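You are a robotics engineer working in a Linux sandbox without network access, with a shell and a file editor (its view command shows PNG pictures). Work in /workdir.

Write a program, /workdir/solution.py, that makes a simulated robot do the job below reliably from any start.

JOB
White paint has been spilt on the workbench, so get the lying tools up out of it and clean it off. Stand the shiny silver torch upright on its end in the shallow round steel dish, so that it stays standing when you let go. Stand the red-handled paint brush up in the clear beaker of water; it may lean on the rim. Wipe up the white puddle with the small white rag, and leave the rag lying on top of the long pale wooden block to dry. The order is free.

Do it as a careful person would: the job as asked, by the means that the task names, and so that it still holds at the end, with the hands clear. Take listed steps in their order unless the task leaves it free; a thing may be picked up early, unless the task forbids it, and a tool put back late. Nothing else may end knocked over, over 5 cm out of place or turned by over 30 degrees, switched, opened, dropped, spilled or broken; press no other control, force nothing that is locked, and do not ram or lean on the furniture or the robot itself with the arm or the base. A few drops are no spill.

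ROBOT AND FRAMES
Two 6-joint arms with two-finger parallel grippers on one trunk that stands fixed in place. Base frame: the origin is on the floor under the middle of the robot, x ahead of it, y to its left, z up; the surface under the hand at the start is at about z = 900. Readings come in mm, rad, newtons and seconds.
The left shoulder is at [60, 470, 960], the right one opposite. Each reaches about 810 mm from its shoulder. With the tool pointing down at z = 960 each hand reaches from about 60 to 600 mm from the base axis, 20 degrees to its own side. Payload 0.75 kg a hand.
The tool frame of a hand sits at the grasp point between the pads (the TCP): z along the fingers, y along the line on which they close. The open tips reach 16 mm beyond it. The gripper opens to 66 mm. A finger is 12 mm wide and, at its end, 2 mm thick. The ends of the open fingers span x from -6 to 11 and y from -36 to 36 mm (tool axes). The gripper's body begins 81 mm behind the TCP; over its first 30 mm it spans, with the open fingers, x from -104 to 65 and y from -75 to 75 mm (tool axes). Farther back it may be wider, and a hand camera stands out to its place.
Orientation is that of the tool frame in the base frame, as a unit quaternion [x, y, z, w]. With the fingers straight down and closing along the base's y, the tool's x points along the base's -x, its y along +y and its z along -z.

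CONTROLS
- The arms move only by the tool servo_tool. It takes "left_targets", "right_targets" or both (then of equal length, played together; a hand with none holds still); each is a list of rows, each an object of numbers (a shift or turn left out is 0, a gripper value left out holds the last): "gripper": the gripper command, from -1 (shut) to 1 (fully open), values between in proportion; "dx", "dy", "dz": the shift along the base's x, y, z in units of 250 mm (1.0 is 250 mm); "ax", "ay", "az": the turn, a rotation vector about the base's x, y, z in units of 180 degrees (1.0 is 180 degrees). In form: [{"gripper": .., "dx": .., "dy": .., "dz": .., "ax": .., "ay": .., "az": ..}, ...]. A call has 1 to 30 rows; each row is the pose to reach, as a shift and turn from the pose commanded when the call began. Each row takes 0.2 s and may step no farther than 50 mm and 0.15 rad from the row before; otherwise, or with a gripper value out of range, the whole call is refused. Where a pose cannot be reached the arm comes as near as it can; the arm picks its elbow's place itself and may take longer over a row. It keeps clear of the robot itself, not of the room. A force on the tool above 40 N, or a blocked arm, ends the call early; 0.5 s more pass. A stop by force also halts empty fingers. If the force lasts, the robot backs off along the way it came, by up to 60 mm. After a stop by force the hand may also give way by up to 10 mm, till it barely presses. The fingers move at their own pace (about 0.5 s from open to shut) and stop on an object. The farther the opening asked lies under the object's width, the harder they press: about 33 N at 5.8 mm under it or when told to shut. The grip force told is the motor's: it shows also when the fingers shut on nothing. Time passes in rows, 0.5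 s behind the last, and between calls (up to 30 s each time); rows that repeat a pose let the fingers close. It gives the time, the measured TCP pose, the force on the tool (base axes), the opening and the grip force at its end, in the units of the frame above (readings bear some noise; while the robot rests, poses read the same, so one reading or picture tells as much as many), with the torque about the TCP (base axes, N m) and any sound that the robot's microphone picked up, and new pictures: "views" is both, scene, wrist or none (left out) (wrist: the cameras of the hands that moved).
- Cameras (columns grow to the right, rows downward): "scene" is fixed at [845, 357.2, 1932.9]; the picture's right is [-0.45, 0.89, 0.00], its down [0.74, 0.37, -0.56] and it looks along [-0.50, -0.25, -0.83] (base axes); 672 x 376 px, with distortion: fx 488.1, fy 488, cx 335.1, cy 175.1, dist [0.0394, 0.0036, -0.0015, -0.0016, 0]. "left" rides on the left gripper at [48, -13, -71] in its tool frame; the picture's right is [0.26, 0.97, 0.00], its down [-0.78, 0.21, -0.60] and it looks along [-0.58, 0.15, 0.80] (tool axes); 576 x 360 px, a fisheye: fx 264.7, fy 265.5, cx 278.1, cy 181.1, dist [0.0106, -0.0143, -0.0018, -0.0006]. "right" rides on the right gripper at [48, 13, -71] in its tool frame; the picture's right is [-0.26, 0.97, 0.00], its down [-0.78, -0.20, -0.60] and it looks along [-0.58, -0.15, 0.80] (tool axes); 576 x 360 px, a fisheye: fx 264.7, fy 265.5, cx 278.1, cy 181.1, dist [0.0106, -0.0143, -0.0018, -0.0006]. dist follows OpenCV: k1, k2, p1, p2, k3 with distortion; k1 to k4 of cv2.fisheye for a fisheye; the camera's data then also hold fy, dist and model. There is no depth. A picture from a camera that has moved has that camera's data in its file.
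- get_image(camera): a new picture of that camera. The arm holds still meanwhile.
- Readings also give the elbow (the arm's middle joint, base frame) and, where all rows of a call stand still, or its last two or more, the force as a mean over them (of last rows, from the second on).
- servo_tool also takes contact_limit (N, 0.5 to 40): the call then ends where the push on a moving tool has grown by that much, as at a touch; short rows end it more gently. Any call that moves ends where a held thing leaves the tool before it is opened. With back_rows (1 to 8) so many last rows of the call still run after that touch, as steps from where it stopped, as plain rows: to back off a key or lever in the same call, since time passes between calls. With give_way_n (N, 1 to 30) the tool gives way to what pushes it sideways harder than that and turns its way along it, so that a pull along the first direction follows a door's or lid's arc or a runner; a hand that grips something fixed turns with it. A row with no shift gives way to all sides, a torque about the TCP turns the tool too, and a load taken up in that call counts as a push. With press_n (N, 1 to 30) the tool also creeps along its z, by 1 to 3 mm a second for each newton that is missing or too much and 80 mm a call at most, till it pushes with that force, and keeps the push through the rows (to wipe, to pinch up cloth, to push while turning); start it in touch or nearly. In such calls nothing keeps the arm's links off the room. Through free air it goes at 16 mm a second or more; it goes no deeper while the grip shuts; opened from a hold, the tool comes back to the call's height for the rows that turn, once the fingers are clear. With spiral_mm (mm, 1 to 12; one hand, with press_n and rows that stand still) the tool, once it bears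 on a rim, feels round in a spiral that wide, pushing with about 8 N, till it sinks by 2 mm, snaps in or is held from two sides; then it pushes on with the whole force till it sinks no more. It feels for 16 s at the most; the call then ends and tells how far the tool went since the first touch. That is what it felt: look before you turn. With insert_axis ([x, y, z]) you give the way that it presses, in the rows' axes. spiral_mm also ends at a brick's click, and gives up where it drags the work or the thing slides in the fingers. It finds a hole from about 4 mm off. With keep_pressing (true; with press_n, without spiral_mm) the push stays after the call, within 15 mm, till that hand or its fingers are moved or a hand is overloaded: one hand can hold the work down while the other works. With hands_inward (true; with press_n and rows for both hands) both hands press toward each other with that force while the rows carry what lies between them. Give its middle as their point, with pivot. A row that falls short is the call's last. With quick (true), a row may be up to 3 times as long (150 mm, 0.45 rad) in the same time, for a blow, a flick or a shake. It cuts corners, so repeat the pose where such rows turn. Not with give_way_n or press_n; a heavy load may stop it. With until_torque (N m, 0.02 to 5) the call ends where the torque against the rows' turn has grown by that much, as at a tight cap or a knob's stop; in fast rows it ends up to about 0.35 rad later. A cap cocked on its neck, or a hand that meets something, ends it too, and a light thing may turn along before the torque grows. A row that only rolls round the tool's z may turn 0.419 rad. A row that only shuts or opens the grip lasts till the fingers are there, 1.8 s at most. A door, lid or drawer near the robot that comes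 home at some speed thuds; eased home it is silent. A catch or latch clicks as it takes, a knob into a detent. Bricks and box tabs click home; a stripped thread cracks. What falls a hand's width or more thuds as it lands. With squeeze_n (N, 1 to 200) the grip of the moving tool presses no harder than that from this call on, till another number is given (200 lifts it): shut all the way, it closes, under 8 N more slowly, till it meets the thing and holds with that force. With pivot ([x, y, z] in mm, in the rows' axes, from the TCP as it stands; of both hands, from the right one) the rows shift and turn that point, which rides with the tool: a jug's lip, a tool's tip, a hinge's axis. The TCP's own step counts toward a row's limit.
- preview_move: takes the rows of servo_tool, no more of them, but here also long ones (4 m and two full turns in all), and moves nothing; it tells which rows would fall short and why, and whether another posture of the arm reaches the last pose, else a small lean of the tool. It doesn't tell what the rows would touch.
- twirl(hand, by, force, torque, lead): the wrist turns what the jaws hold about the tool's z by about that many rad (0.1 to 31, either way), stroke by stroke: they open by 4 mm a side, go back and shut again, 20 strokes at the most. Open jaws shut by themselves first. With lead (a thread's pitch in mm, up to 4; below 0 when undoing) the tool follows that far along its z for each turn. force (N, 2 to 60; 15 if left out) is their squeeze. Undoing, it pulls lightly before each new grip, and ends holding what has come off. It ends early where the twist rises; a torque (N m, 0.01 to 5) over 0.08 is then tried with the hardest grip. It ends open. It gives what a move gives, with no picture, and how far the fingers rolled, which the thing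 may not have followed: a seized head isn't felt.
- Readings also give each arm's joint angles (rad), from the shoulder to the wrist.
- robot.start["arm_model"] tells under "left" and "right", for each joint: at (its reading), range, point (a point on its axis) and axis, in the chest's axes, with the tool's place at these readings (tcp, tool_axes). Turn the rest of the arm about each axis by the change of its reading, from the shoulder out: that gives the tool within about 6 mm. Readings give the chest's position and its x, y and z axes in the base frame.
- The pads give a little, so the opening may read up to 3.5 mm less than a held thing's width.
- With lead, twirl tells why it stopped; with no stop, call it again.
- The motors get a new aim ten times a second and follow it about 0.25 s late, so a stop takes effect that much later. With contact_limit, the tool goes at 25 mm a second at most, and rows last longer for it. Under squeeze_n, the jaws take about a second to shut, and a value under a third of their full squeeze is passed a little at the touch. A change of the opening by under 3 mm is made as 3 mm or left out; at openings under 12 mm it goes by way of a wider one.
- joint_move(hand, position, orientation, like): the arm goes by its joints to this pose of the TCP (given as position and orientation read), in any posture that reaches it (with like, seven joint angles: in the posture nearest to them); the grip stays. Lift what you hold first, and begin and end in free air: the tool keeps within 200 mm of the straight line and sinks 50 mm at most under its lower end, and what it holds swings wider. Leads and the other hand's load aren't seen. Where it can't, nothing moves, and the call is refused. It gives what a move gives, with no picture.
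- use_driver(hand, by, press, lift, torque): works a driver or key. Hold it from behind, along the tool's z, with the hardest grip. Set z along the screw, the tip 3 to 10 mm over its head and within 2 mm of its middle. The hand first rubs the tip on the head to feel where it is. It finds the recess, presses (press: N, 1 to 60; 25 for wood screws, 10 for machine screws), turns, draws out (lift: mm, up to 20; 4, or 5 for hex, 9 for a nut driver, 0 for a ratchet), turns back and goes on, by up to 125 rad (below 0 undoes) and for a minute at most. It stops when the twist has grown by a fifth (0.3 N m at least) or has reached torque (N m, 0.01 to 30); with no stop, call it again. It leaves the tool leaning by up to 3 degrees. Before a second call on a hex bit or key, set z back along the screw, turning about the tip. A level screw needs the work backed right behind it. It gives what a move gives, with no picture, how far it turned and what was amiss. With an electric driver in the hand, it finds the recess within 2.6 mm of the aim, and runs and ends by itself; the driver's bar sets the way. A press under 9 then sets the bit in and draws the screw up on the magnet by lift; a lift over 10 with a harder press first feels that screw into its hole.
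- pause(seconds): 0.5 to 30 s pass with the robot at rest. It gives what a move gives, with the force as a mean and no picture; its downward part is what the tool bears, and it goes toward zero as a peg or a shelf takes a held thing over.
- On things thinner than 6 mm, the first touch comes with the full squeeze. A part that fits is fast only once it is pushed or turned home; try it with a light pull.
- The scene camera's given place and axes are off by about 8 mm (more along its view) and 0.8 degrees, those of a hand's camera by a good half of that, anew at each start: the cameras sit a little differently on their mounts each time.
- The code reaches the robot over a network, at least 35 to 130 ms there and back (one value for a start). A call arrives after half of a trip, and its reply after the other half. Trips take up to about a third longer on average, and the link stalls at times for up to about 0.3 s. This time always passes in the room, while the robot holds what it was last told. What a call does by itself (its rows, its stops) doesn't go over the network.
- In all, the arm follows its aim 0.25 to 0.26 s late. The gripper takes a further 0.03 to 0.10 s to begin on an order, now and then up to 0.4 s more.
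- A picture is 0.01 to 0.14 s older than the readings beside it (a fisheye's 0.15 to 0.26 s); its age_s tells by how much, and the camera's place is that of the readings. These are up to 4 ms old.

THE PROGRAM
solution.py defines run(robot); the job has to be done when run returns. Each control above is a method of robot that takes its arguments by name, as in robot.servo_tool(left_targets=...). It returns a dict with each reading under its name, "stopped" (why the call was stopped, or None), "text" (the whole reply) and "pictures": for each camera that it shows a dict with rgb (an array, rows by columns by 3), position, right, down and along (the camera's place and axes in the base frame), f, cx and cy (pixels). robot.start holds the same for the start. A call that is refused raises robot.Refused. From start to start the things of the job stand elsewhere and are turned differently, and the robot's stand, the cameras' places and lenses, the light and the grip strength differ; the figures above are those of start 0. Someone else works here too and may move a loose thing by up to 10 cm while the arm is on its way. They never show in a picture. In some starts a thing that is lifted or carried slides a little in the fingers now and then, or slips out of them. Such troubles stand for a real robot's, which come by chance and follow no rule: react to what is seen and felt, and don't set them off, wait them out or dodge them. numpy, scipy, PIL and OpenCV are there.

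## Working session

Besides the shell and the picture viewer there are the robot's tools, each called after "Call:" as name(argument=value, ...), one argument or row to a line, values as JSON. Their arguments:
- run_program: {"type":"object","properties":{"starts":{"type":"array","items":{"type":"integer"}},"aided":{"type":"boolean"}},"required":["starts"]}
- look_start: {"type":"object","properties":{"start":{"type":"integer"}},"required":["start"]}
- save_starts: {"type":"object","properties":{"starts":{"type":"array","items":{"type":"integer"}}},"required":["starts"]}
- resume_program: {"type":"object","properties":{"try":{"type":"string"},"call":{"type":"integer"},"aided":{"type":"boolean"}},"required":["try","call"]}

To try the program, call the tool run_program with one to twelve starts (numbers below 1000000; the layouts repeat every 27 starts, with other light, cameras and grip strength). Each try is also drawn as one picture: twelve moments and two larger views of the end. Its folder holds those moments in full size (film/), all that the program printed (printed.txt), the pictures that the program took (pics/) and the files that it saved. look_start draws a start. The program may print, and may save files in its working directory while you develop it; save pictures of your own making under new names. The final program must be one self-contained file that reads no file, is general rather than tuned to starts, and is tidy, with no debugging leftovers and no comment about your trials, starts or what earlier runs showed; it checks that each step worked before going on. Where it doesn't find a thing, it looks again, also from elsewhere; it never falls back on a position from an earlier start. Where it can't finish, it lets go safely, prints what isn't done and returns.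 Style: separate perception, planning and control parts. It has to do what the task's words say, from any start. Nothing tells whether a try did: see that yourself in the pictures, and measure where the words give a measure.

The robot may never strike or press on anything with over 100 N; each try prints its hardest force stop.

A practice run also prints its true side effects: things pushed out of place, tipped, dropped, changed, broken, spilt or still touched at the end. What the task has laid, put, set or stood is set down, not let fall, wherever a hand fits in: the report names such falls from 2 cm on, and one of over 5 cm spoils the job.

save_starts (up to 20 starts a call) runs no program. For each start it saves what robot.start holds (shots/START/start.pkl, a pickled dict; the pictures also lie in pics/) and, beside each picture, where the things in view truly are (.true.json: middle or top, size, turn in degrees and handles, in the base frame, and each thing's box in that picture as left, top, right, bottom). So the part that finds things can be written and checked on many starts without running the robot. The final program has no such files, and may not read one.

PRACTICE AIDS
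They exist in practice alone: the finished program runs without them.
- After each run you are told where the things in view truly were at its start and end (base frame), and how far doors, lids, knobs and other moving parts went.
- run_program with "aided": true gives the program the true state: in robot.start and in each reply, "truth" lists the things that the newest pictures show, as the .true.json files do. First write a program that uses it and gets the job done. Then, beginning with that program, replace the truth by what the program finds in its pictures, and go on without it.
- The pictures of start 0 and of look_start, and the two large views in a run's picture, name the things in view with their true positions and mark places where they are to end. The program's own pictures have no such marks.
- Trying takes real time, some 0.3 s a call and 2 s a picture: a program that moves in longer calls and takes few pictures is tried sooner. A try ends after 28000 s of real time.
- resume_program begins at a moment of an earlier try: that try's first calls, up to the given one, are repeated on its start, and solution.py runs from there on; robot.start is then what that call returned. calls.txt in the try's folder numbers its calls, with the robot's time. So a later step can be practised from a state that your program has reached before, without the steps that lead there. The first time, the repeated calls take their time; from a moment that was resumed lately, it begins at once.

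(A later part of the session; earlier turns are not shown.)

View /workdir/view/m0.png

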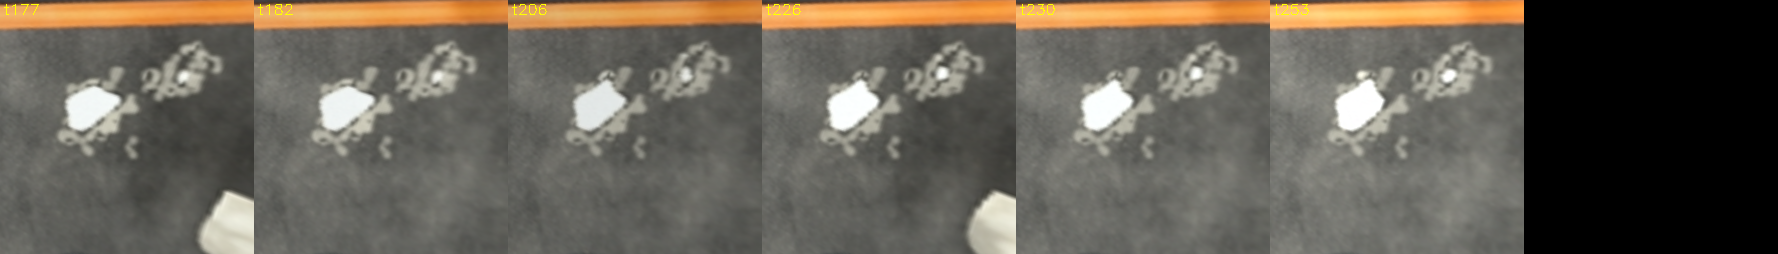

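```bash
cd /workdir && ls -la . dev dev/exp dev/src runs && cat dev/exp/base.py dev/exp/mk.sh
```

```text
.:
total 44
drwxr-xr-x  8 agent agent 4096 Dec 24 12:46 .
drwxr-xr-x 22 root  root  4096 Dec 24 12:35 ..
drwxr-xr-x  4 agent agent 4096 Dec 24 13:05 dev
drwxr-xr-x  2 agent agent 4096 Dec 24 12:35 pics
drwxr-xr-x 17 agent agent 4096 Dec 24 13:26 runs
drwxr-xr-x 44 agent agent 4096 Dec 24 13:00 shots
-rw-r--r--  1 agent agent 4671 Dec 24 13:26 solution.py
drwxr-xr-x  3 agent agent 4096 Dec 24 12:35 start0
drwxr-xr-x  2 agent agent 4096 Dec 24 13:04 view

dev:
total 44
drwxr-xr-x 4 agent agent 4096 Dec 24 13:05 .
drwxr-xr-x 8 agent agent 4096 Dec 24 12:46 ..
-rw-r--r-- 1 agent agent 2309 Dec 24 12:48 cam.py
-rw-r--r-- 1 agent agent  582 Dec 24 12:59 crops.py
drwxr-xr-x 2 agent agent 4096 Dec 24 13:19 exp
-rw-r--r-- 1 agent agent  470 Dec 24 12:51 lastpics.py
-rw-r--r-- 1 agent agent  670 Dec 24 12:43 montage.py
-rw-r--r-- 1 agent agent  508 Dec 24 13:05 puddle.py
-rw-r--r-- 1 agent agent 4060 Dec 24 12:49 reg.py
drwxr-xr-x 2 agent agent 4096 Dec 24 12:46 src
-rw-r--r-- 1 agent agent  765 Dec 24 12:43 truth_table.py

dev/exp:
total 52
drwxr-xr-x 2 agent agent 4096 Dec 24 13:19 .
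drwxr-xr-x 4 agent agent 4096 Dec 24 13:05 ..
-rw-r--r-- 1 agent agent 3846 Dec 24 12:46 base.py
-rw-r--r-- 1 agent agent  945 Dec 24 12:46 e1.py
-rw-r--r-- 1 agent agent 1375 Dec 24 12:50 e2.py
-rw-r--r-- 1 agent agent 1284 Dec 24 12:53 e3.py
-rw-r--r-- 1 agent agent 1072 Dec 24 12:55 e4.py
-rw-r--r-- 1 agent agent 2308 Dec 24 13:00 e5.py
-rw-r--r-- 1 agent agent 1445 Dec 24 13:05 e6.py
-rw-r--r-- 1 agent agent 1799 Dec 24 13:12 e7.py
-rw-r--r-- 1 agent agent 1139 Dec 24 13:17 e8.py
-rw-r--r-- 1 agent agent  825 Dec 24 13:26 e9.py
-rwxr-xr-x 1 agent agent   73 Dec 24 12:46 mk.sh

dev/src:
total 8
drwxr-xr-x 2 agent agent 4096 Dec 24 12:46 .
drwxr-xr-x 4 agent agent 4096 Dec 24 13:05 ..

runs:
total 68
drwxr-xr-x 17 agent agent 4096 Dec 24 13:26 .
drwxr-xr-x  8 agent agent 4096 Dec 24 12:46 ..
drwxr-xr-x  4 agent agent 4096 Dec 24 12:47 003_start0
drwxr-xr-x  4 agent agent 4096 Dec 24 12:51 004_start0
drwxr-xr-x  4 agent agent 4096 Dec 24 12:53 005_start2
drwxr-xr-x  4 agent agent 4096 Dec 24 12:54 006_start2
drwxr-xr-x  4 agent agent 4096 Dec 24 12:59 007_start2
drwxr-xr-x  4 agent agent 4096 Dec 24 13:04 009_start2
drwxr-xr-x  4 agent agent 4096 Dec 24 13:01 009_start29
drwxr-xr-x  4 agent agent 4096 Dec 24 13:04 009_start56
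drwxr-xr-x  4 agent agent 4096 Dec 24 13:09 010_start29
drwxr-xr-x  4 agent agent 4096 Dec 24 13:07 010_start56
drwxr-xr-x  4 agent agent 4096 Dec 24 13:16 011_start29
drwxr-xr-x  4 agent agent 4096 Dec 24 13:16 011_start56
drwxr-xr-x  4 agent agent 4096 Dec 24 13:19 012_start29
drwxr-xr-x  4 agent agent 4096 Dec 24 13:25 013_start56
drwxr-xr-x  4 agent agent 4096 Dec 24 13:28 014_start56
import math, pickle, time
import numpy as np, cv2
from scipy.spatial.transform import Rotation as Rot
SH={'left':np.array([60,470,960.]),'right':np.array([60,-470,960.])}
L1,L2,L3,OFF=305.9,300.0,199.8,0.196
LO=np.array([-3.054,-1.815,0.035,-3.054,-1.8326,-3.054]); HI=np.array([3.054,1.2217,3.107,3.054,2.199,3.054])
def Ry(a): c,s=math.cos(a),math.sin(a); return np.array([[c,0,s],[0,1,0],[-s,0,c]])
def Rz(a): c,s=math.cos(a),math.sin(a); return np.array([[c,-s,0],[s,c,0],[0,0,1]])
def Rx(a): c,s=math.cos(a),math.sin(a); return np.array([[1,0,0],[0,c,-s],[0,s,c]])
def q6(hand,q7):
    q=np.array(q7)[[0,1,3,4,5,6]]
    return q*np.array([-1,1,1,-1,1,-1]) if hand=='left' else q
def q7(hand,q):
    q=np.array(q)*np.array([-1,1,1,-1,1,-1]) if hand=='left' else np.array(q)
    return [float(v) for v in (q[0],q[1],0,q[2],q[3],q[4],q[5])]
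def fk(hand,q):
    A=Rz(q[0]); e=SH[hand]+A@Ry(q[1]+OFF)[:,2]*L1
    B=A@Ry(q[1]+q[2]); w=e+B[:,2]*L2
    R=B@Rz(q[3])@Ry(q[4])@Rz(q[5])
    return w+R[:,2]*L3,R
def ik(hand,p,R):
    w=np.asarray(p)-R[:,2]*L3-SH[hand]; d=np.linalg.norm(w)
    if d>L1+L2-1: return []
    q0=math.atan2(w[1],w[0]); r=math.hypot(w[0],w[1])
    bend=math.acos((d*d-L1*L1-L2*L2)/(2*L1*L2))
    up=math.atan2(r,w[2])-math.atan2(L2*math.sin(bend),L1+L2*math.cos(bend))
    q1=up-OFF; q2=bend+OFF
    M=(Rz(q0)@Ry(q1+q2)).T@R; out=[]
    for s in (1,-1):
        q=np.array([q0,q1,q2,math.atan2(s*M[1,2],s*M[0,2]),s*math.acos(np.clip(M[2,2],-1,1)),math.atan2(s*M[2,1],-s*M[2,0])])
        if (q>LO).all() and (q<HI).all(): out.append(q)
    return out
def aim(az,tilt,roll=0):
    return Rz(az)@Ry(math.pi-tilt)@Rz(roll)
class Bot:
    def __init__(s,robot):
        s.r=robot; s.last=robot.start; s.log=[('start',{},robot.start)]
    def call(s,name,**k):
        r=getattr(s.r,name)(**k); s.log.append((name,k,r))
        if 'left_position' in r: s.last=r
        return r
    def pose(s,h): return np.array(s.last[h+'_position']),Rot.from_quat(s.last[h+'_orientation']).as_matrix()
    def q(s,h): return q6(h,s.last[h+'_joint angles'])
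    def rows(s,h,poses,grip=None):
        p0,R0=s.pose(h); out=[]
        for p,R in poses:
            d=(p-p0)/250; a=Rot.from_matrix(R@R0.T).as_rotvec()/math.pi
            row=dict(dx=d[0],dy=d[1],dz=d[2],ax=a[0],ay=a[1],az=a[2])
            if grip is not None: row['gripper']=grip
            out.append({k:float(v) for k,v in row.items()})
        return out
    def line(s,h,p,R=None,step=30,ang=0.12,grip=None,hold=0,**k):
        p0,R0=s.pose(h); R=R0 if R is None else R; p=np.array(p,float)
        rv=Rot.from_matrix(R@R0.T).as_rotvec()
        n=max(1,math.ceil(np.linalg.norm(p-p0)/step),math.ceil(np.linalg.norm(rv)/ang))
        poses=[(p0+(p-p0)*i/n,Rot.from_rotvec(rv*i/n).as_matrix()@R0) for i in range(1,n+1)]
        poses+=poses[-1:]*hold
        r=s.call('servo_tool',**{h+'_targets':s.rows(h,poses[:30],grip)},**k)
        if n>30 and not r['stopped']: return s.line(h,p,R,step,ang,grip,hold,**k)
        return r
    def grip(s,h,g,n=1,**k):
        return s.call('servo_tool',**{h+'_targets':[{'gripper':g}]*n},**k)
    def jmove(s,h,p,R,like=None):
        k=dict(hand=h,position=[float(v) for v in p],orientation=[float(v) for v in Rot.from_matrix(R).as_quat()])
        if like is not None: k['like']=q7(h,like)
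        return s.call('joint_move',**k)
    def pic(s,c): return s.call('get_image',camera=c)
    def show(s,h,tag='',p=None,R=None):
        P,Q=s.pose(h); r=s.last
        e='' if p is None else ' err %s'%np.round(P-p,1)
        if R is not None: e+=' rerr %s'%np.round(np.degrees(Rot.from_matrix(Q@R.T).as_rotvec()),1)
        print(tag,'t%.1f'%r['clock'],P,e,'F',r[h+'_wrist_force'],'gap',r[h+'_finger_gap'],r[h+'_gripper_force'],'q',np.round(s.q(h),2),r['stopped'] or '')
    def save(s):
        pickle.dump(s.log,open('log.pkl','wb'))
#!/bin/bash
cd /workdir; cat dev/exp/base.py dev/exp/$1.py > solution.py
```

```bash
cd /workdir && cat dev/cam.py dev/reg.py dev/montage.py dev/lastpics.py dev/crops.py dev/puddle.py dev/truth_table.py; cat dev/exp/e9.py
```

```text
import numpy as np, cv2, pickle, math
from scipy.spatial.transform import Rotation as Rot
class Cam:
    def __init__(s,p):
        s.rgb=p['rgb']; s.pos=np.array(p['position'],float)
        R=np.array([p['right'],p['down'],p['along']],float).T; u,_,v=np.linalg.svd(R); s.R=u@v
        s.f=np.array([p['f'],p.get('fy',p['f'])]); s.c=np.array([p['cx'],p['cy']]); s.k=np.array(p['dist']); s.fish=p['model']=='fisheye'
    def moved(s,x):
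        import copy; o=copy.copy(s); o.pos=s.pos+x[:3]; o.R=Rot.from_rotvec(x[3:]).as_matrix()@s.R; return o
    def proj(s,P):
        q=(np.asarray(P,float)-s.pos)@s.R; k=s.k
        if s.fish:
            r=np.hypot(q[...,0],q[...,1])+1e-9; t=np.arctan2(r,q[...,2]); t=np.minimum(t,1.5); t2=t*t
            d=t*(1+t2*(k[0]+t2*(k[1]+t2*(k[2]+t2*k[3]))))
            return q[...,:2]*(d/r)[...,None]*s.f+s.c
        z=np.maximum(q[...,2],1e-3); x,y=q[...,0]/z,q[...,1]/z; r2=x*x+y*y; g=1+r2*(k[0]+r2*(k[1]+r2*k[4]))
        return np.stack([x*g+2*k[2]*x*y+k[3]*(r2+2*x*x),y*g+k[2]*(r2+2*y*y)+2*k[3]*x*y],-1)*s.f+s.c
    def ray_cam(s,uv):
        m=(np.asarray(uv,float)-s.c)/s.f; k=s.k
        if s.fish:
            d=np.linalg.norm(m,axis=-1)+1e-9; t=d.copy()
            for _ in range(8):
                t2=t*t; t=d/(1+t2*(k[0]+t2*(k[1]+t2*(k[2]+t2*k[3]))))
            return np.concatenate([m*(np.sin(t)/d)[...,None],np.cos(t)[...,None]],-1)
        x,y=m[...,0].copy(),m[...,1].copy()
        for _ in range(8):
            r2=x*x+y*y; g=1+r2*(k[0]+r2*(k[1]+r2*k[4]))
            x,y=(m[...,0]-2*k[2]*x*y-k[3]*(r2+2*x*x))/g,(m[...,1]-k[2]*(r2+2*y*y)-2*k[3]*x*y)/g
        v=np.stack([x,y,np.ones_like(x)],-1); return v/np.linalg.norm(v,axis=-1,keepdims=True)
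    def hit(s,uv,z):
        d=s.ray_cam(uv)@s.R.T; return s.pos+d*((z-s.pos[2])/d[...,2])[...,None]
    def ortho(s,img,x0,x1,y0,y1,res=1.,z=900,interp=cv2.INTER_LINEAR):
        X,Y=np.meshgrid(np.arange(x0,x1,res),np.arange(y0,y1,res),indexing='ij')
        uv=s.proj(np.stack([X,Y,np.full_like(X,z)],-1)).astype(np.float32)
        return cv2.remap(img,uv[...,0],uv[...,1],interp)
def pics(log):
    out=[]; last=None
    for i,(n,k,r) in enumerate(log):
        if 'left_position' in r: last=r
        for c,p in r.get('pictures',{}).items(): out.append((i,c,p,last,r.get('truth')))
    return out
import sys; sys.path.insert(0,'/workdir/dev')
from cam import *
from scipy.optimize import least_squares
X0,X1,Y0,Y1=230.,800.,-650.,650.
def tex(C,res):
    g=C.rgb.astype(np.float32); gray=g.mean(2); sat=(g.max(2)-g.min(2))/(gray+10)
    med=np.median(gray[gray>15])
    ok=(gray>12)&(gray<med*2.0)&(sat<0.3)
    ok=cv2.erode(ok.astype(np.uint8),np.ones((5,5)),borderValue=0).astype(np.float32)
    L=np.log(cv2.GaussianBlur(gray,(0,0),0.7)+5)
    o=C.ortho(L,X0,X1,Y0,Y1,res); m=(C.ortho(ok,X0,X1,Y0,Y1,res)>0.99).astype(np.float32)
    X,Y=np.meshgrid(np.arange(X0,X1,res),np.arange(Y0,Y1,res),indexing='ij')
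    m*= (np.hypot(X-C.pos[0],Y-C.pos[1])<2.0*(C.pos[2]-900))
    b=lambda s:cv2.GaussianBlur(o*m,(0,0),s/res)/(cv2.GaussianBlur(m,(0,0),s/res)+1e-3)
    d=(b(1.5)-b(7))*m
    return np.clip(d,-0.08,0.08),m
def match(A,B,res,search,half=24,thr=0.55):
    (a,ma),(b,mb)=A,B; h=int(half/res); s=int(search/res); out=[]
    for i in range(h,a.shape[0]-h,h):
        for j in range(h,a.shape[1]-h,h):
            if ma[i-h:i+h+1,j-h:j+h+1].mean()<0.85 or mb[i-h:i+h+1,j-h:j+h+1].mean()<0.5: continue
            i0,j0=max(0,i-h-s),max(0,j-h-s)
            r=cv2.matchTemplate(b[i0:i+h+s+1,j0:j+h+s+1],a[i-h:i+h+1,j-h:j+h+1],cv2.TM_CCOEFF_NORMED)
            _,v,_,(x,y)=cv2.minMaxLoc(r)
            if v<thr or x in(0,r.shape[1]-1) or y in (0,r.shape[0]-1): continue
            dx=0.5*(r[y,x-1]-r[y,x+1])/(r[y,x-1]-2*v+r[y,x+1]); dy=0.5*(r[y-1,x]-r[y+1,x])/(r[y-1,x]-2*v+r[y+1,x])
            out.append([X0+i*res,Y0+j*res,X0+(i0+y+dy+h)*res,Y0+(j0+x+dx+h)*res,v])
    return np.array(out).reshape(-1,5)
def ba(cams,sig,iters=((2.,36),(2.,12),(1.5,5)),verbose=True):
    n=len(cams); x=np.zeros((n,6)); sig=np.array(sig)
    for res,search in iters:
        cur=[c.moved(v) for c,v in zip(cams,x)]; T=[tex(c,res) for c in cur]; M=[]
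        for i in range(n):
            for j in range(i+1,n):
                m=match(T[i],T[j],res,search)
                if len(m)<5: continue
                z=np.full((len(m),1),900.)
                M.append((i,j,cur[i].ray_cam(cur[i].proj(np.hstack([m[:,:2],z]))),cur[j].ray_cam(cur[j].proj(np.hstack([m[:,2:4],z])))))
        def hit(c,r): d=r@c.R.T; return (c.pos+d*((900-c.pos[2])/d[:,2:]))[:,:2]
        def resid(v,w=0.3):
            v=v.reshape(n,6); cs=[c.moved(u) for c,u in zip(cams,v)]
            return np.concatenate([(hit(cs[i],a)-hit(cs[j],b)).ravel()*np.sqrt((cams[i].pos[2]-900)*(cams[j].pos[2]-900)/abs((cs[i].pos[2]-900)*(cs[j].pos[2]-900))) for i,j,a,b in M]+[(v/sig).ravel()*w])
        for fs in ((8,3,1) if search>20 else (1,0.5)):
            def loss(z,fs=fs):
                rho=np.array([fs*fs*np.log1p(z/fs/fs),1/(1+z/fs/fs),0*z]); rho[0,-6*n:]=z[-6*n:]; rho[1,-6*n:]=1; return rho
            x=least_squares(resid,x.ravel(),args=(1.0,),loss=loss,x_scale=np.tile([1,1,1,.005,.005,.005],n),max_nfev=15).x.reshape(n,6)
        r=resid(x.ravel())[:-6*n].reshape(-1,2); e=np.linalg.norm(r,axis=1)
        cnt=np.zeros(n,int); sc=np.zeros(n,int); k=0
        for i,j,a,b in M:
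            g=(e[k:k+len(a)]<1.5).sum(); k+=len(a); cnt[i]+=g; cnt[j]+=g
            if i==0: sc[j]+=g
        if verbose: print('matches',len(e),'inl',(e<1.5).mean().round(2),'med',np.median(e).round(2),cnt,sc)
    return x,cnt
if __name__=='__main__':
    np.set_printoptions(precision=1,suppress=True,linewidth=200)
    log=pickle.load(open(sys.argv[1]+'/log.pkl','rb')); P=[p for p in pics(log) if p[1]!='right' and (p[1]!='scene' or p[0]==0)]
    cams=[Cam(p[2]) for p in P]
    sig=[[8,8,8,.014,.014,.014] if p[1]=='scene' else [8,8,8,.06,.06,.06] for p in P]
    x,cnt=ba(cams,sig)
    for p,c,v,k in zip(P,cams,x,cnt):
        if p[1]=='scene': print('scene',v[:3],np.degrees(v[3:])); continue
        tcp=np.array(p[3][p[1]+'_position']); Rt=Rot.from_quat(p[3][p[1]+'_orientation']).as_matrix()
        d=v[:3]+Rot.from_rotvec(v[3:]).apply(tcp-c.pos)-(tcp-c.pos)
        print(p[0],k,'tcp err',d,'rot base',np.degrees(v[3:]),'rot tool',np.degrees(v[3:])@Rt,'q',np.array(p[3][p[1]+'_joint angles']))
import sys,pickle,cv2,numpy as np
def mont(ims,cols):
    h=max(i.shape[0] for i in ims); w=max(i.shape[1] for i in ims)
    rows=(len(ims)+cols-1)//cols
    o=np.zeros((rows*h,cols*w,3),np.uint8)
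    for k,i in enumerate(ims):
        o[k//cols*h:k//cols*h+i.shape[0],k%cols*w:k%cols*w+i.shape[1]]=i
    return o
if __name__=='__main__':
    cam=sys.argv[1]; ss=[int(a) for a in sys.argv[3:]]
    ims=[]
    for s in ss:
        d=pickle.load(open(f'shots/{s}/start.pkl','rb'))
        im=np.ascontiguousarray(d['pictures'][cam]['rgb'][:,:,::-1])
        cv2.putText(im,str(s),(5,20),0,0.7,(0,255,255),2)
        ims.append(im)
    cv2.imwrite(sys.argv[2],mont(ims,3))
import sys,glob,cv2
sys.path.insert(0,'/workdir/dev')
from montage import mont
d=sys.argv[1]; pat=sys.argv[2]; sl=eval('slice(%s)'%sys.argv[3]) if len(sys.argv)>3 else slice(None); cols=int(sys.argv[4]) if len(sys.argv)>4 else 3
fs=sorted(glob.glob(f'{d}/pics/*{pat}.png'))[sl]; ims=[]
for f in fs:
    im=cv2.imread(f); cv2.putText(im,f.split('/')[-1][:-4],(4,16),0,0.55,(0,255,255),1); ims.append(im)
cv2.imwrite('/workdir/view/m0.png',mont(ims,cols)); print(len(fs))
import sys,glob,cv2
sys.path.insert(0,'/workdir/dev')
from montage import mont
d=sys.argv[1]; pat=sys.argv[2]; x0,y0,x1,y1=map(int,sys.argv[3].split(',')); sc=float(sys.argv[4]); cols=int(sys.argv[5])
sl=eval('slice(%s)'%sys.argv[6]) if len(sys.argv)>6 else slice(None)
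fs=sorted(glob.glob(f'{d}/pics/*{pat}.png'))[sl]; ims=[]
for f in fs:
    im=cv2.resize(cv2.imread(f)[y0:y1,x0:x1],None,fx=sc,fy=sc,interpolation=cv2.INTER_CUBIC); cv2.putText(im,f.split('/')[-1][:-4],(4,16),0,0.5,(0,255,255),1); ims.append(im)
cv2.imwrite('/workdir/view/m0.png',mont(ims,cols)); print(len(fs))
import sys; sys.path.insert(0,'/workdir/dev')
from cam import *; from montage import mont
ims=[]
for d in sys.argv[1:]:
    log=pickle.load(open(d+'/log.pkl','rb')); row=[]
    for i,c,p,last,tr in pics(log):
        if c!='right' or i==0: continue
        C=Cam(p); o=C.ortho(C.rgb,235.,400,-135,30,0.65,interp=cv2.INTER_CUBIC)[:,:,::-1].copy()
        cv2.putText(o,'t%d'%last['clock'],(3,14),0,0.5,(0,255,255)); row.append(o)
    ims.append(mont(row,7))
cv2.imwrite('/workdir/view/m0.png',np.vstack(ims))
import json,pickle,glob
import numpy as np
names=['torch','steel parts dish','paint brush','water beaker','white rag','maple offcut']
for s in range(40):
    T={}
    for c in ('scene','left','right'):
        for t in json.load(open(f'shots/{s}/pics/000_{c}.true.json'))['things']:
            T.setdefault(t['name'],t)
    d=pickle.load(open(f'shots/{s}/start.pkl','rb'))
    print(s,'cam',d['pictures']['scene']['position'],'L',d['left_position'],'R',d['right_position'], 'chest', d['chest position'])
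    for n in names:
        t=T.get(n)
        if t is None: print('    ',n,None); continue
        print('    ',n[:8],t['centre'],t.get('size'),t.get('yaw'),t.get('handles',''),t.get('own_corners',''))
    print('    others',[n for n in T if n not in names])
def go(b,h,p,R,**k):
    b.line(h,p,R,hold=1,**k); b.line(h,p,R)
def run(robot):
    b=Bot(robot); b.call('pause',seconds=0.5)
    try:
        h='left'
        P=np.array([308,-48,916.]); az=-1.12; R=aim(az,0.45)
        u=np.array([math.cos(az),math.sin(az),0]); v=np.array([-u[1],u[0],0])
        def look():
            b.line(h,b.pose(h)[0]+[0,0,30],R); b.line(h,P+[0,0,100]-u*90,R); b.call('pause',seconds=0.5); b.pic('right')
        W=np.array([365,-10,965.])
        for k in range(2):
            go(b,h,W,R); b.grip(h,-1,1,squeeze_n=200); b.show(h,'wring'); b.call('pause',seconds=15); b.grip(h,-1,1); b.show(h,'wring'); b.pic('right'); b.grip(h,-0.68); look()
            S=P+[6,-34,0]-u*25
            go(b,h,S+[0,0,30],R); b.line(h,S+[0,0,-1],R,step=8); b.call('pause',seconds=15); look()
    finally: b.save()
```

View /workdir/start0/pics/000_scene.png

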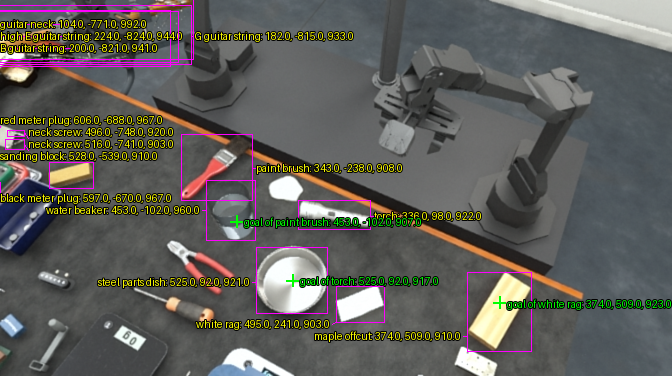

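```bash
cd /workdir && cat > dev/layouts.py <<'E'
import json,pickle,math
import numpy as np
def truth(s):
    T={}
    for c in ('scene','left','right'):
        for t in json.load(open(f'/workdir/shots/{s}/pics/000_{c}.true.json'))['things']: T.setdefault(t['name'],t)
    return T
if __name__=='__main__':
    for s in range(27):
        T=truth(s); o='%2d'%s
        for n in ['torch','steel parts dish','paint brush','water beaker','white rag','maple offcut']:
            t=T.get(n); o+=' | -' if t is None else ' | %3d %4d'%tuple(t['centre'][:2])+(' %4d'%t['yaw'] if n in('torch','paint brush','maple offcut') else '')
        print(o)
    for s in (0,2):
        for n,t in truth(s).items():
            if 'string' in n or 'screw' in n and 'driver' not in n: continue
            if s==0 or n not in truth(0): print(s,n,t.get('centre'),t.get('size'),t.get('yaw'))
    print(truth(0)['torch'],truth(0)['paint brush'],truth(0)['steel parts dish'],truth(0)['water beaker'])
E
python dev/layouts.py
```

```text
 0 | 336   98  -74 | 525   92 | 343 -238  171 | 453 -102 | 495  241 | 374  509  -11
 1 | 395  132  108 | 609   85 | 381 -341   66 | 473 -156 | 545  241 | 384  408    1
 2 | 314  272   82 | 495   85 | 362 -384  130 | 456  -91 | 495  241 | 302  467  -59
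 3 | 392  215   65 | 619   94 | 406 -328  -57 | 481  -70 | 545  241 | 351  403   54
 4 | 360  228  -86 | 587  100 | 410 -408   89 | 519  -62 | 545  241 | 437  415   54
 5 | 419  308  -39 | 624  102 | 467 -388  144 | 528  -65 | 595  241 | 465  504  -88
 6 | 350  219  -61 | 583   84 | 507 -318    3 | 487 -168 | 545  241 | 367  425 -133
 7 | 306  202  -73 | 537   92 | 468 -320  -72 | 450  -85 | 495  241 | 385  381   -7
 8 | 395  229  153 | 610   93 | 405 -251 -149 | 495  -81 | 545  241 | 396  426 -136
 9 | 378  138   56 | 540   80 | 402 -330  144 | 480 -158 | 545  241 | 369  304  163
10 | 343  169 -160 | 490   30 | 420 -308  -71 | 452 -110 | 495  191 | 368  436  156
11 | 402  181  118 | 670   91 | 415 -264  -56 | 536  -94 | 595  241 | 505  466   92
12 | 364  115   91 | 540   80 | 533 -339  115 | 495  -79 | 545  241 | 353  505   70
13 | 377  313    2 | 541  110 | 545 -342 -120 | 488  -65 | 545  241 | 355  492   80
14 | 389  179   39 | 636   98 | 382 -374   11 | 505 -151 | 545  241 | 448  488   77
15 | 298  217 -123 | 552   38 | 391 -228    3 | 444 -113 | 495  191 | 389  425  124
16 | 434  257  127 | 634   44 | 526 -329  -75 | 536 -124 | 595  191 | 490  446   93
17 | 424  138   16 | 646   87 | 444 -400   87 | 547  -80 | 595  241 | 464  431   50
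18 | 455  114  -89 | 598   99 | 428 -389  176 | 512 -140 | 545  241 | 390  522  -20
19 | 369   57  -88 | 490   30 | 421 -292   62 | 460 -120 | 495  191 | 321  304  -76
20 | 373  124   65 | 584   85 | 471 -291 -159 | 510 -140 | 545  241 | 461  395  174
21 | 358  144  -80 | 531   43 | 341 -449  165 | 429 -139 | 495  191 | 315  432   56
22 | 390  165  -79 | 574   86 | 565 -319   15 | 546  -74 | 595  241 | 415  471 -143
23 | 319  249  155 | 577   94 | 335 -325   -2 | 460  -70 | 495  241 | 362  436  -26
24 | 338  192  160 | 568  112 | 445 -305   72 | 438  -54 | 495  241 | 397  492 -119
25 | 386  137 -104 | 540   80 | 409 -293  108 | 518  -88 | 545  241 | 323  502   90
26 | 354  159  107 | 556   53 | 460 -375 -152 | 388 -209 | 495  191 | 392  454   87
0 torch [336.0, 98.0, 922.0] [167.0, 44.0, 44.0] -74.0
0 steel parts dish [525.0, 92.0, 921.0] [150.0, 146.0, 42.0] -100.0
0 paint brush [343.0, -238.0, 908.0] [220.0, 51.0, 17.0] 171.0
0 water beaker [453.0, -102.0, 960.0] [96.0, 94.0, 120.0] 68.0
0 white rag [495.0, 241.0, 903.0] None None
0 maple offcut [374.0, 509.0, 910.0] [160.0, 60.0, 20.0] -11.0
0 sanding block [528.0, -539.0, 910.0] [92.0, 38.0, 20.0] -42.0
0 inner neck holder bar [159.0, -807.0, 1020.0] None None
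0 guitar neck [104.0, -771.0, 992.0] [632.0, 77.0, 36.0] -21.0
0 black meter plug [597.0, -670.0, 967.0] [59.0, 44.0, 21.0] -86.0
0 red meter plug [606.0, -688.0, 967.0] [67.0, 52.0, 21.0] -86.0
2 spare knob [622.0, -514.0, 912.0] [23.0, 22.0, 16.0] -90.0
{'name': 'torch', 'centre': [336.0, 98.0, 922.0], 'size': [167.0, 44.0, 44.0], 'yaw': -74.0, 'tilt': 0, 'foot_top_z': [900.0, 944.0], 'handles': [[329.0, 120.0, 918.0]], 'box': [298, 200, 370, 229]} {'name': 'paint brush', 'centre': [343.0, -238.0, 908.0], 'size': [220.0, 51.0, 17.0], 'yaw': 171.0, 'tilt': 0, 'foot_top_z': [900.0, 917.0], 'handles': [[407.0, -248.0, 908.0]], 'box': [181, 134, 252, 200]} {'name': 'steel parts dish', 'centre': [525.0, 92.0, 921.0], 'size': [150.0, 146.0, 42.0], 'yaw': -100.0, 'tilt': 0, 'foot_top_z': [900.0, 942.0], 'box': [256, 247, 327, 313]} {'name': 'water beaker', 'centre': [453.0, -102.0, 960.0], 'size': [96.0, 94.0, 120.0], 'yaw': 68.0, 'tilt': 0, 'foot_top_z': [900.0, 1020.0], 'box': [206, 180, 255, 240]}
```

```bash
cd /workdir && python dev/lastpics.py runs/003_start0 left 0,6 3; ls runs/003_start0/pics runs/004_start0/pics | head -60
```

```text
6
runs/003_start0/pics:
000_left.json
000_left.png
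000_right.json
000_right.png
000_scene.json
000_scene.png
003_left.json
003_left.png
007_left.json
007_left.png
010_left.json
010_left.png
014_left.json
014_left.png
017_left.json
017_left.png
021_left.json
021_left.png
024_left.json
024_left.png
028_left.json
028_left.png
031_left.json
031_left.png
035_left.json
035_left.png
036_left.json
036_left.png
036_scene.json
036_scene.png

runs/004_start0/pics:
000_left.json
000_left.png
000_right.json
000_right.png
000_scene.json
000_scene.png
039_left.json
039_left.png
046_left.json
046_left.png
061_right.json
061_right.png
065_right.json
065_right.png
069_right.json
069_right.png
072_right.json
072_right.png
```

View /workdir/view/m0.png

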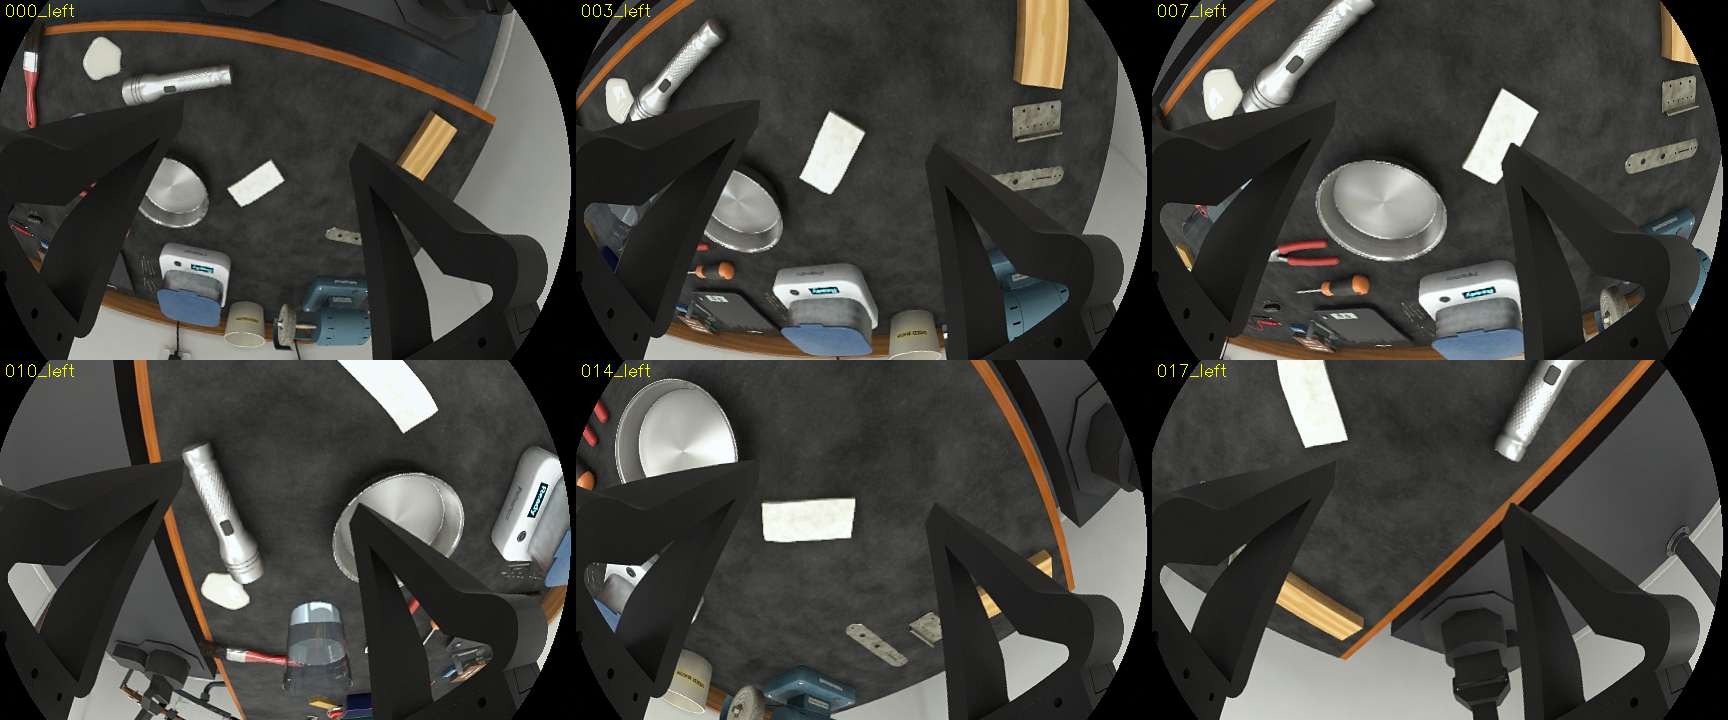

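```bash
cd /workdir && python - <<'E'
import pickle,numpy as np
for s in range(0,40):
    d=pickle.load(open(f'shots/{s}/start.pkl','rb')); p=d['pictures']['scene']
    print(s,np.round(p['position']).astype(int),np.round(p['along'],1),int(p['f']),'L',np.round(d['left_position']).astype(int),'R',np.round(d['right_position']).astype(int))
print(d['arm_model']['left'] if 'arm_model' in d else d.keys())
E
python dev/montage.py scene view/m0.png 1 5 9 10 13 16 21 23 26
```

```text
0 [ 845  357 1933] [-0.5 -0.3 -0.8] 488 L [ 276  223 1207] R [ 300 -470 1158]
1 [ 808 -857 2036] [-0.3  0.6 -0.7] 530 L [ 252  144 1207] R [ 301 -470 1158]
2 [ 691 -980 1962] [-0.3  0.7 -0.7] 482 L [ 254  142 1206] R [ 300 -470 1158]
3 [ 492 -696 1799] [-0.1  0.6 -0.8] 369 L [ 300  470 1158] R [ 301 -470 1159]
4 [ 742 -658 1792] [-0.4  0.5 -0.8] 392 L [ 300  190 1207] R [ 300 -470 1159]
5 [ 749 -719 1722] [-0.4  0.6 -0.7] 363 L [ 300  470 1158] R [ 300 -470 1158]
6 [ 944  623 1656] [-0.6 -0.5 -0.6] 487 L [ 253  143 1207] R [ 301 -469 1158]
7 [ 628 -711 1693] [-0.3  0.6 -0.7] 371 L [ 288  206 1208] R [ 300 -471 1158]
8 [ 830  650 1752] [-0.5 -0.5 -0.7] 473 L [ 302  186 1208] R [ 300 -470 1158]
9 [ 188 -966 1979] [ 0.1  0.7 -0.7] 530 L [ 305  181 1207] R [ 301 -471 1158]
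10 [ 630 -562 1838] [-0.3  0.5 -0.8] 363 L [ 296  196 1208] R [ 300 -470 1158]
11 [ 959  382 1906] [-0.5 -0.3 -0.8] 504 L [ 296  197 1208] R [ 301 -470 1158]
12 [ 791  700 1832] [-0.4 -0.5 -0.7] 449 L [ 249  150 1207] R [ 301 -470 1159]
13 [ 534  920 1685] [-0.2 -0.7 -0.7] 391 L [ 252  145 1207] R [ 300 -470 1158]
14 [ 741 -494 1910] [-0.3  0.4 -0.8] 398 L [ 286  209 1207] R [ 301 -470 1158]
15 [ 891 -425 1790] [-0.5  0.4 -0.7] 485 L [ 300  470 1159] R [ 301 -470 1158]
16 [ 256 -621 1834] [ 0.2  0.6 -0.8] 377 L [ 300  470 1158] R [ 300 -470 1158]
17 [ 994 1038 1802] [-0.4 -0.7 -0.6] 530 L [ 300  470 1158] R [ 300 -470 1158]
18 [ 535  792 1811] [-0.2 -0.6 -0.8] 369 L [ 300  470 1158] R [ 300 -470 1159]
19 [ 764  534 1744] [-0.5 -0.5 -0.7] 486 L [ 300  470 1158] R [ 300 -470 1158]
20 [ 612 -624 1810] [-0.3  0.6 -0.8] 396 L [ 306  179 1206] R [ 301 -470 1158]
21 [ 780  768 1605] [-0.5 -0.6 -0.6] 468 L [ 300  470 1158] R [ 300 -470 1159]
22 [ 808  788 1639] [-0.4 -0.7 -0.6] 440 L [ 307  179 1207] R [ 300 -470 1159]
23 [ 539  694 1804] [-0.2 -0.6 -0.8] 393 L [ 281  215 1208] R [ 300 -470 1158]
24 [ 471 -601 1876] [-0.1  0.6 -0.8] 345 L [ 296  196 1207] R [ 300 -470 1159]
25 [ 679 -681 1729] [-0.4  0.6 -0.7] 386 L [ 297  193 1208] R [ 301 -470 1158]
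26 [ 865 1033 1891] [-0.4 -0.7 -0.6] 529 L [ 301  470 1158] R [ 300 -470 1158]
27 [ 830 -512 1805] [-0.4  0.5 -0.7] 482 L [ 302  187 1207] R [ 300 -470 1158]
28 [ 755  558 1800] [-0.5 -0.5 -0.8] 424 L [ 300  470 1158] R [ 301 -470 1158]
29 [ 576 -619 1861] [-0.2  0.5 -0.8] 339 L [ 287  208 1208] R [ 300 -470 1158]
30 [ 649  808 1625] [-0.3 -0.7 -0.6] 428 L [ 285  210 1207] R [ 301 -470 1158]
31 [ 871  567 1776] [-0.5 -0.5 -0.7] 477 L [ 290  204 1207] R [ 300 -470 1159]
32 [ 856  786 1715] [-0.4 -0.6 -0.7] 412 L [ 287  208 1208] R [ 300 -470 1158]
33 [ 298 -565 1908] [ 0.1  0.6 -0.8] 411 L [ 296  196 1208] R [ 300 -470 1159]
34 [ 741  423 1844] [-0.4 -0.4 -0.8] 436 L [ 301  188 1208] R [ 300 -470 1158]
35 [ 776  618 1813] [-0.4 -0.5 -0.7] 462 L [ 302  187 1208] R [ 300 -470 1158]
36 [ 870  266 1855] [-0.5 -0.2 -0.8] 486 L [ 300  470 1158] R [ 300 -470 1158]
37 [ 787 -359 1887] [-0.5  0.3 -0.8] 422 L [ 300  469 1158] R [ 300 -470 1158]
38 [ 723  775 1731] [-0.3 -0.6 -0.7] 368 L [ 253  142 1206] R [ 301 -470 1158]
39 [ 609  646 1948] [-0.3 -0.5 -0.9] 412 L [ 300  470 1158] R [ 300 -470 1159]
{'at': [0.00209, -0.33632, 0.0, 1.58511, -0.00192, 1.90066, -0.00192], 'range': [[-3.05433, 3.05433], [-1.81514, 1.22173], [0.0, 0.0], [0.03491, 3.10669], [-3.05433, 3.05433], [-1.8326, 2.19911], [-3.05433, 3.05433]], 'point': [[60.0, 470.0, -48.1], [60.0, 470.0, 0.0], [60.0, 470.0, 0.0], [17.2, 470.1, 302.8], [206.9, 469.7, 366.1], [301.8, 469.5, 397.8], [301.0, 469.7, 293.0]], 'axis': [[0.0, 0.0, -1.0], [0.0021, 1.0, 0.0], [0.0, 0.0, 0.0], [0.0021, 1.0, 0.0], [-0.9486, 0.002, -0.3165], [0.0015, 1.0, 0.0018], [0.0078, -0.0019, 1.0]], 'slides': [False, False, False, False, False, False, False], 'tcp': [300.3, 469.9, 198.0], 'tool_axes': [[-1.0, 0.0025, 0.007], [0.0025, 1.0, 0.0018], [-0.007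, 0.0019, -1.0]]}
```

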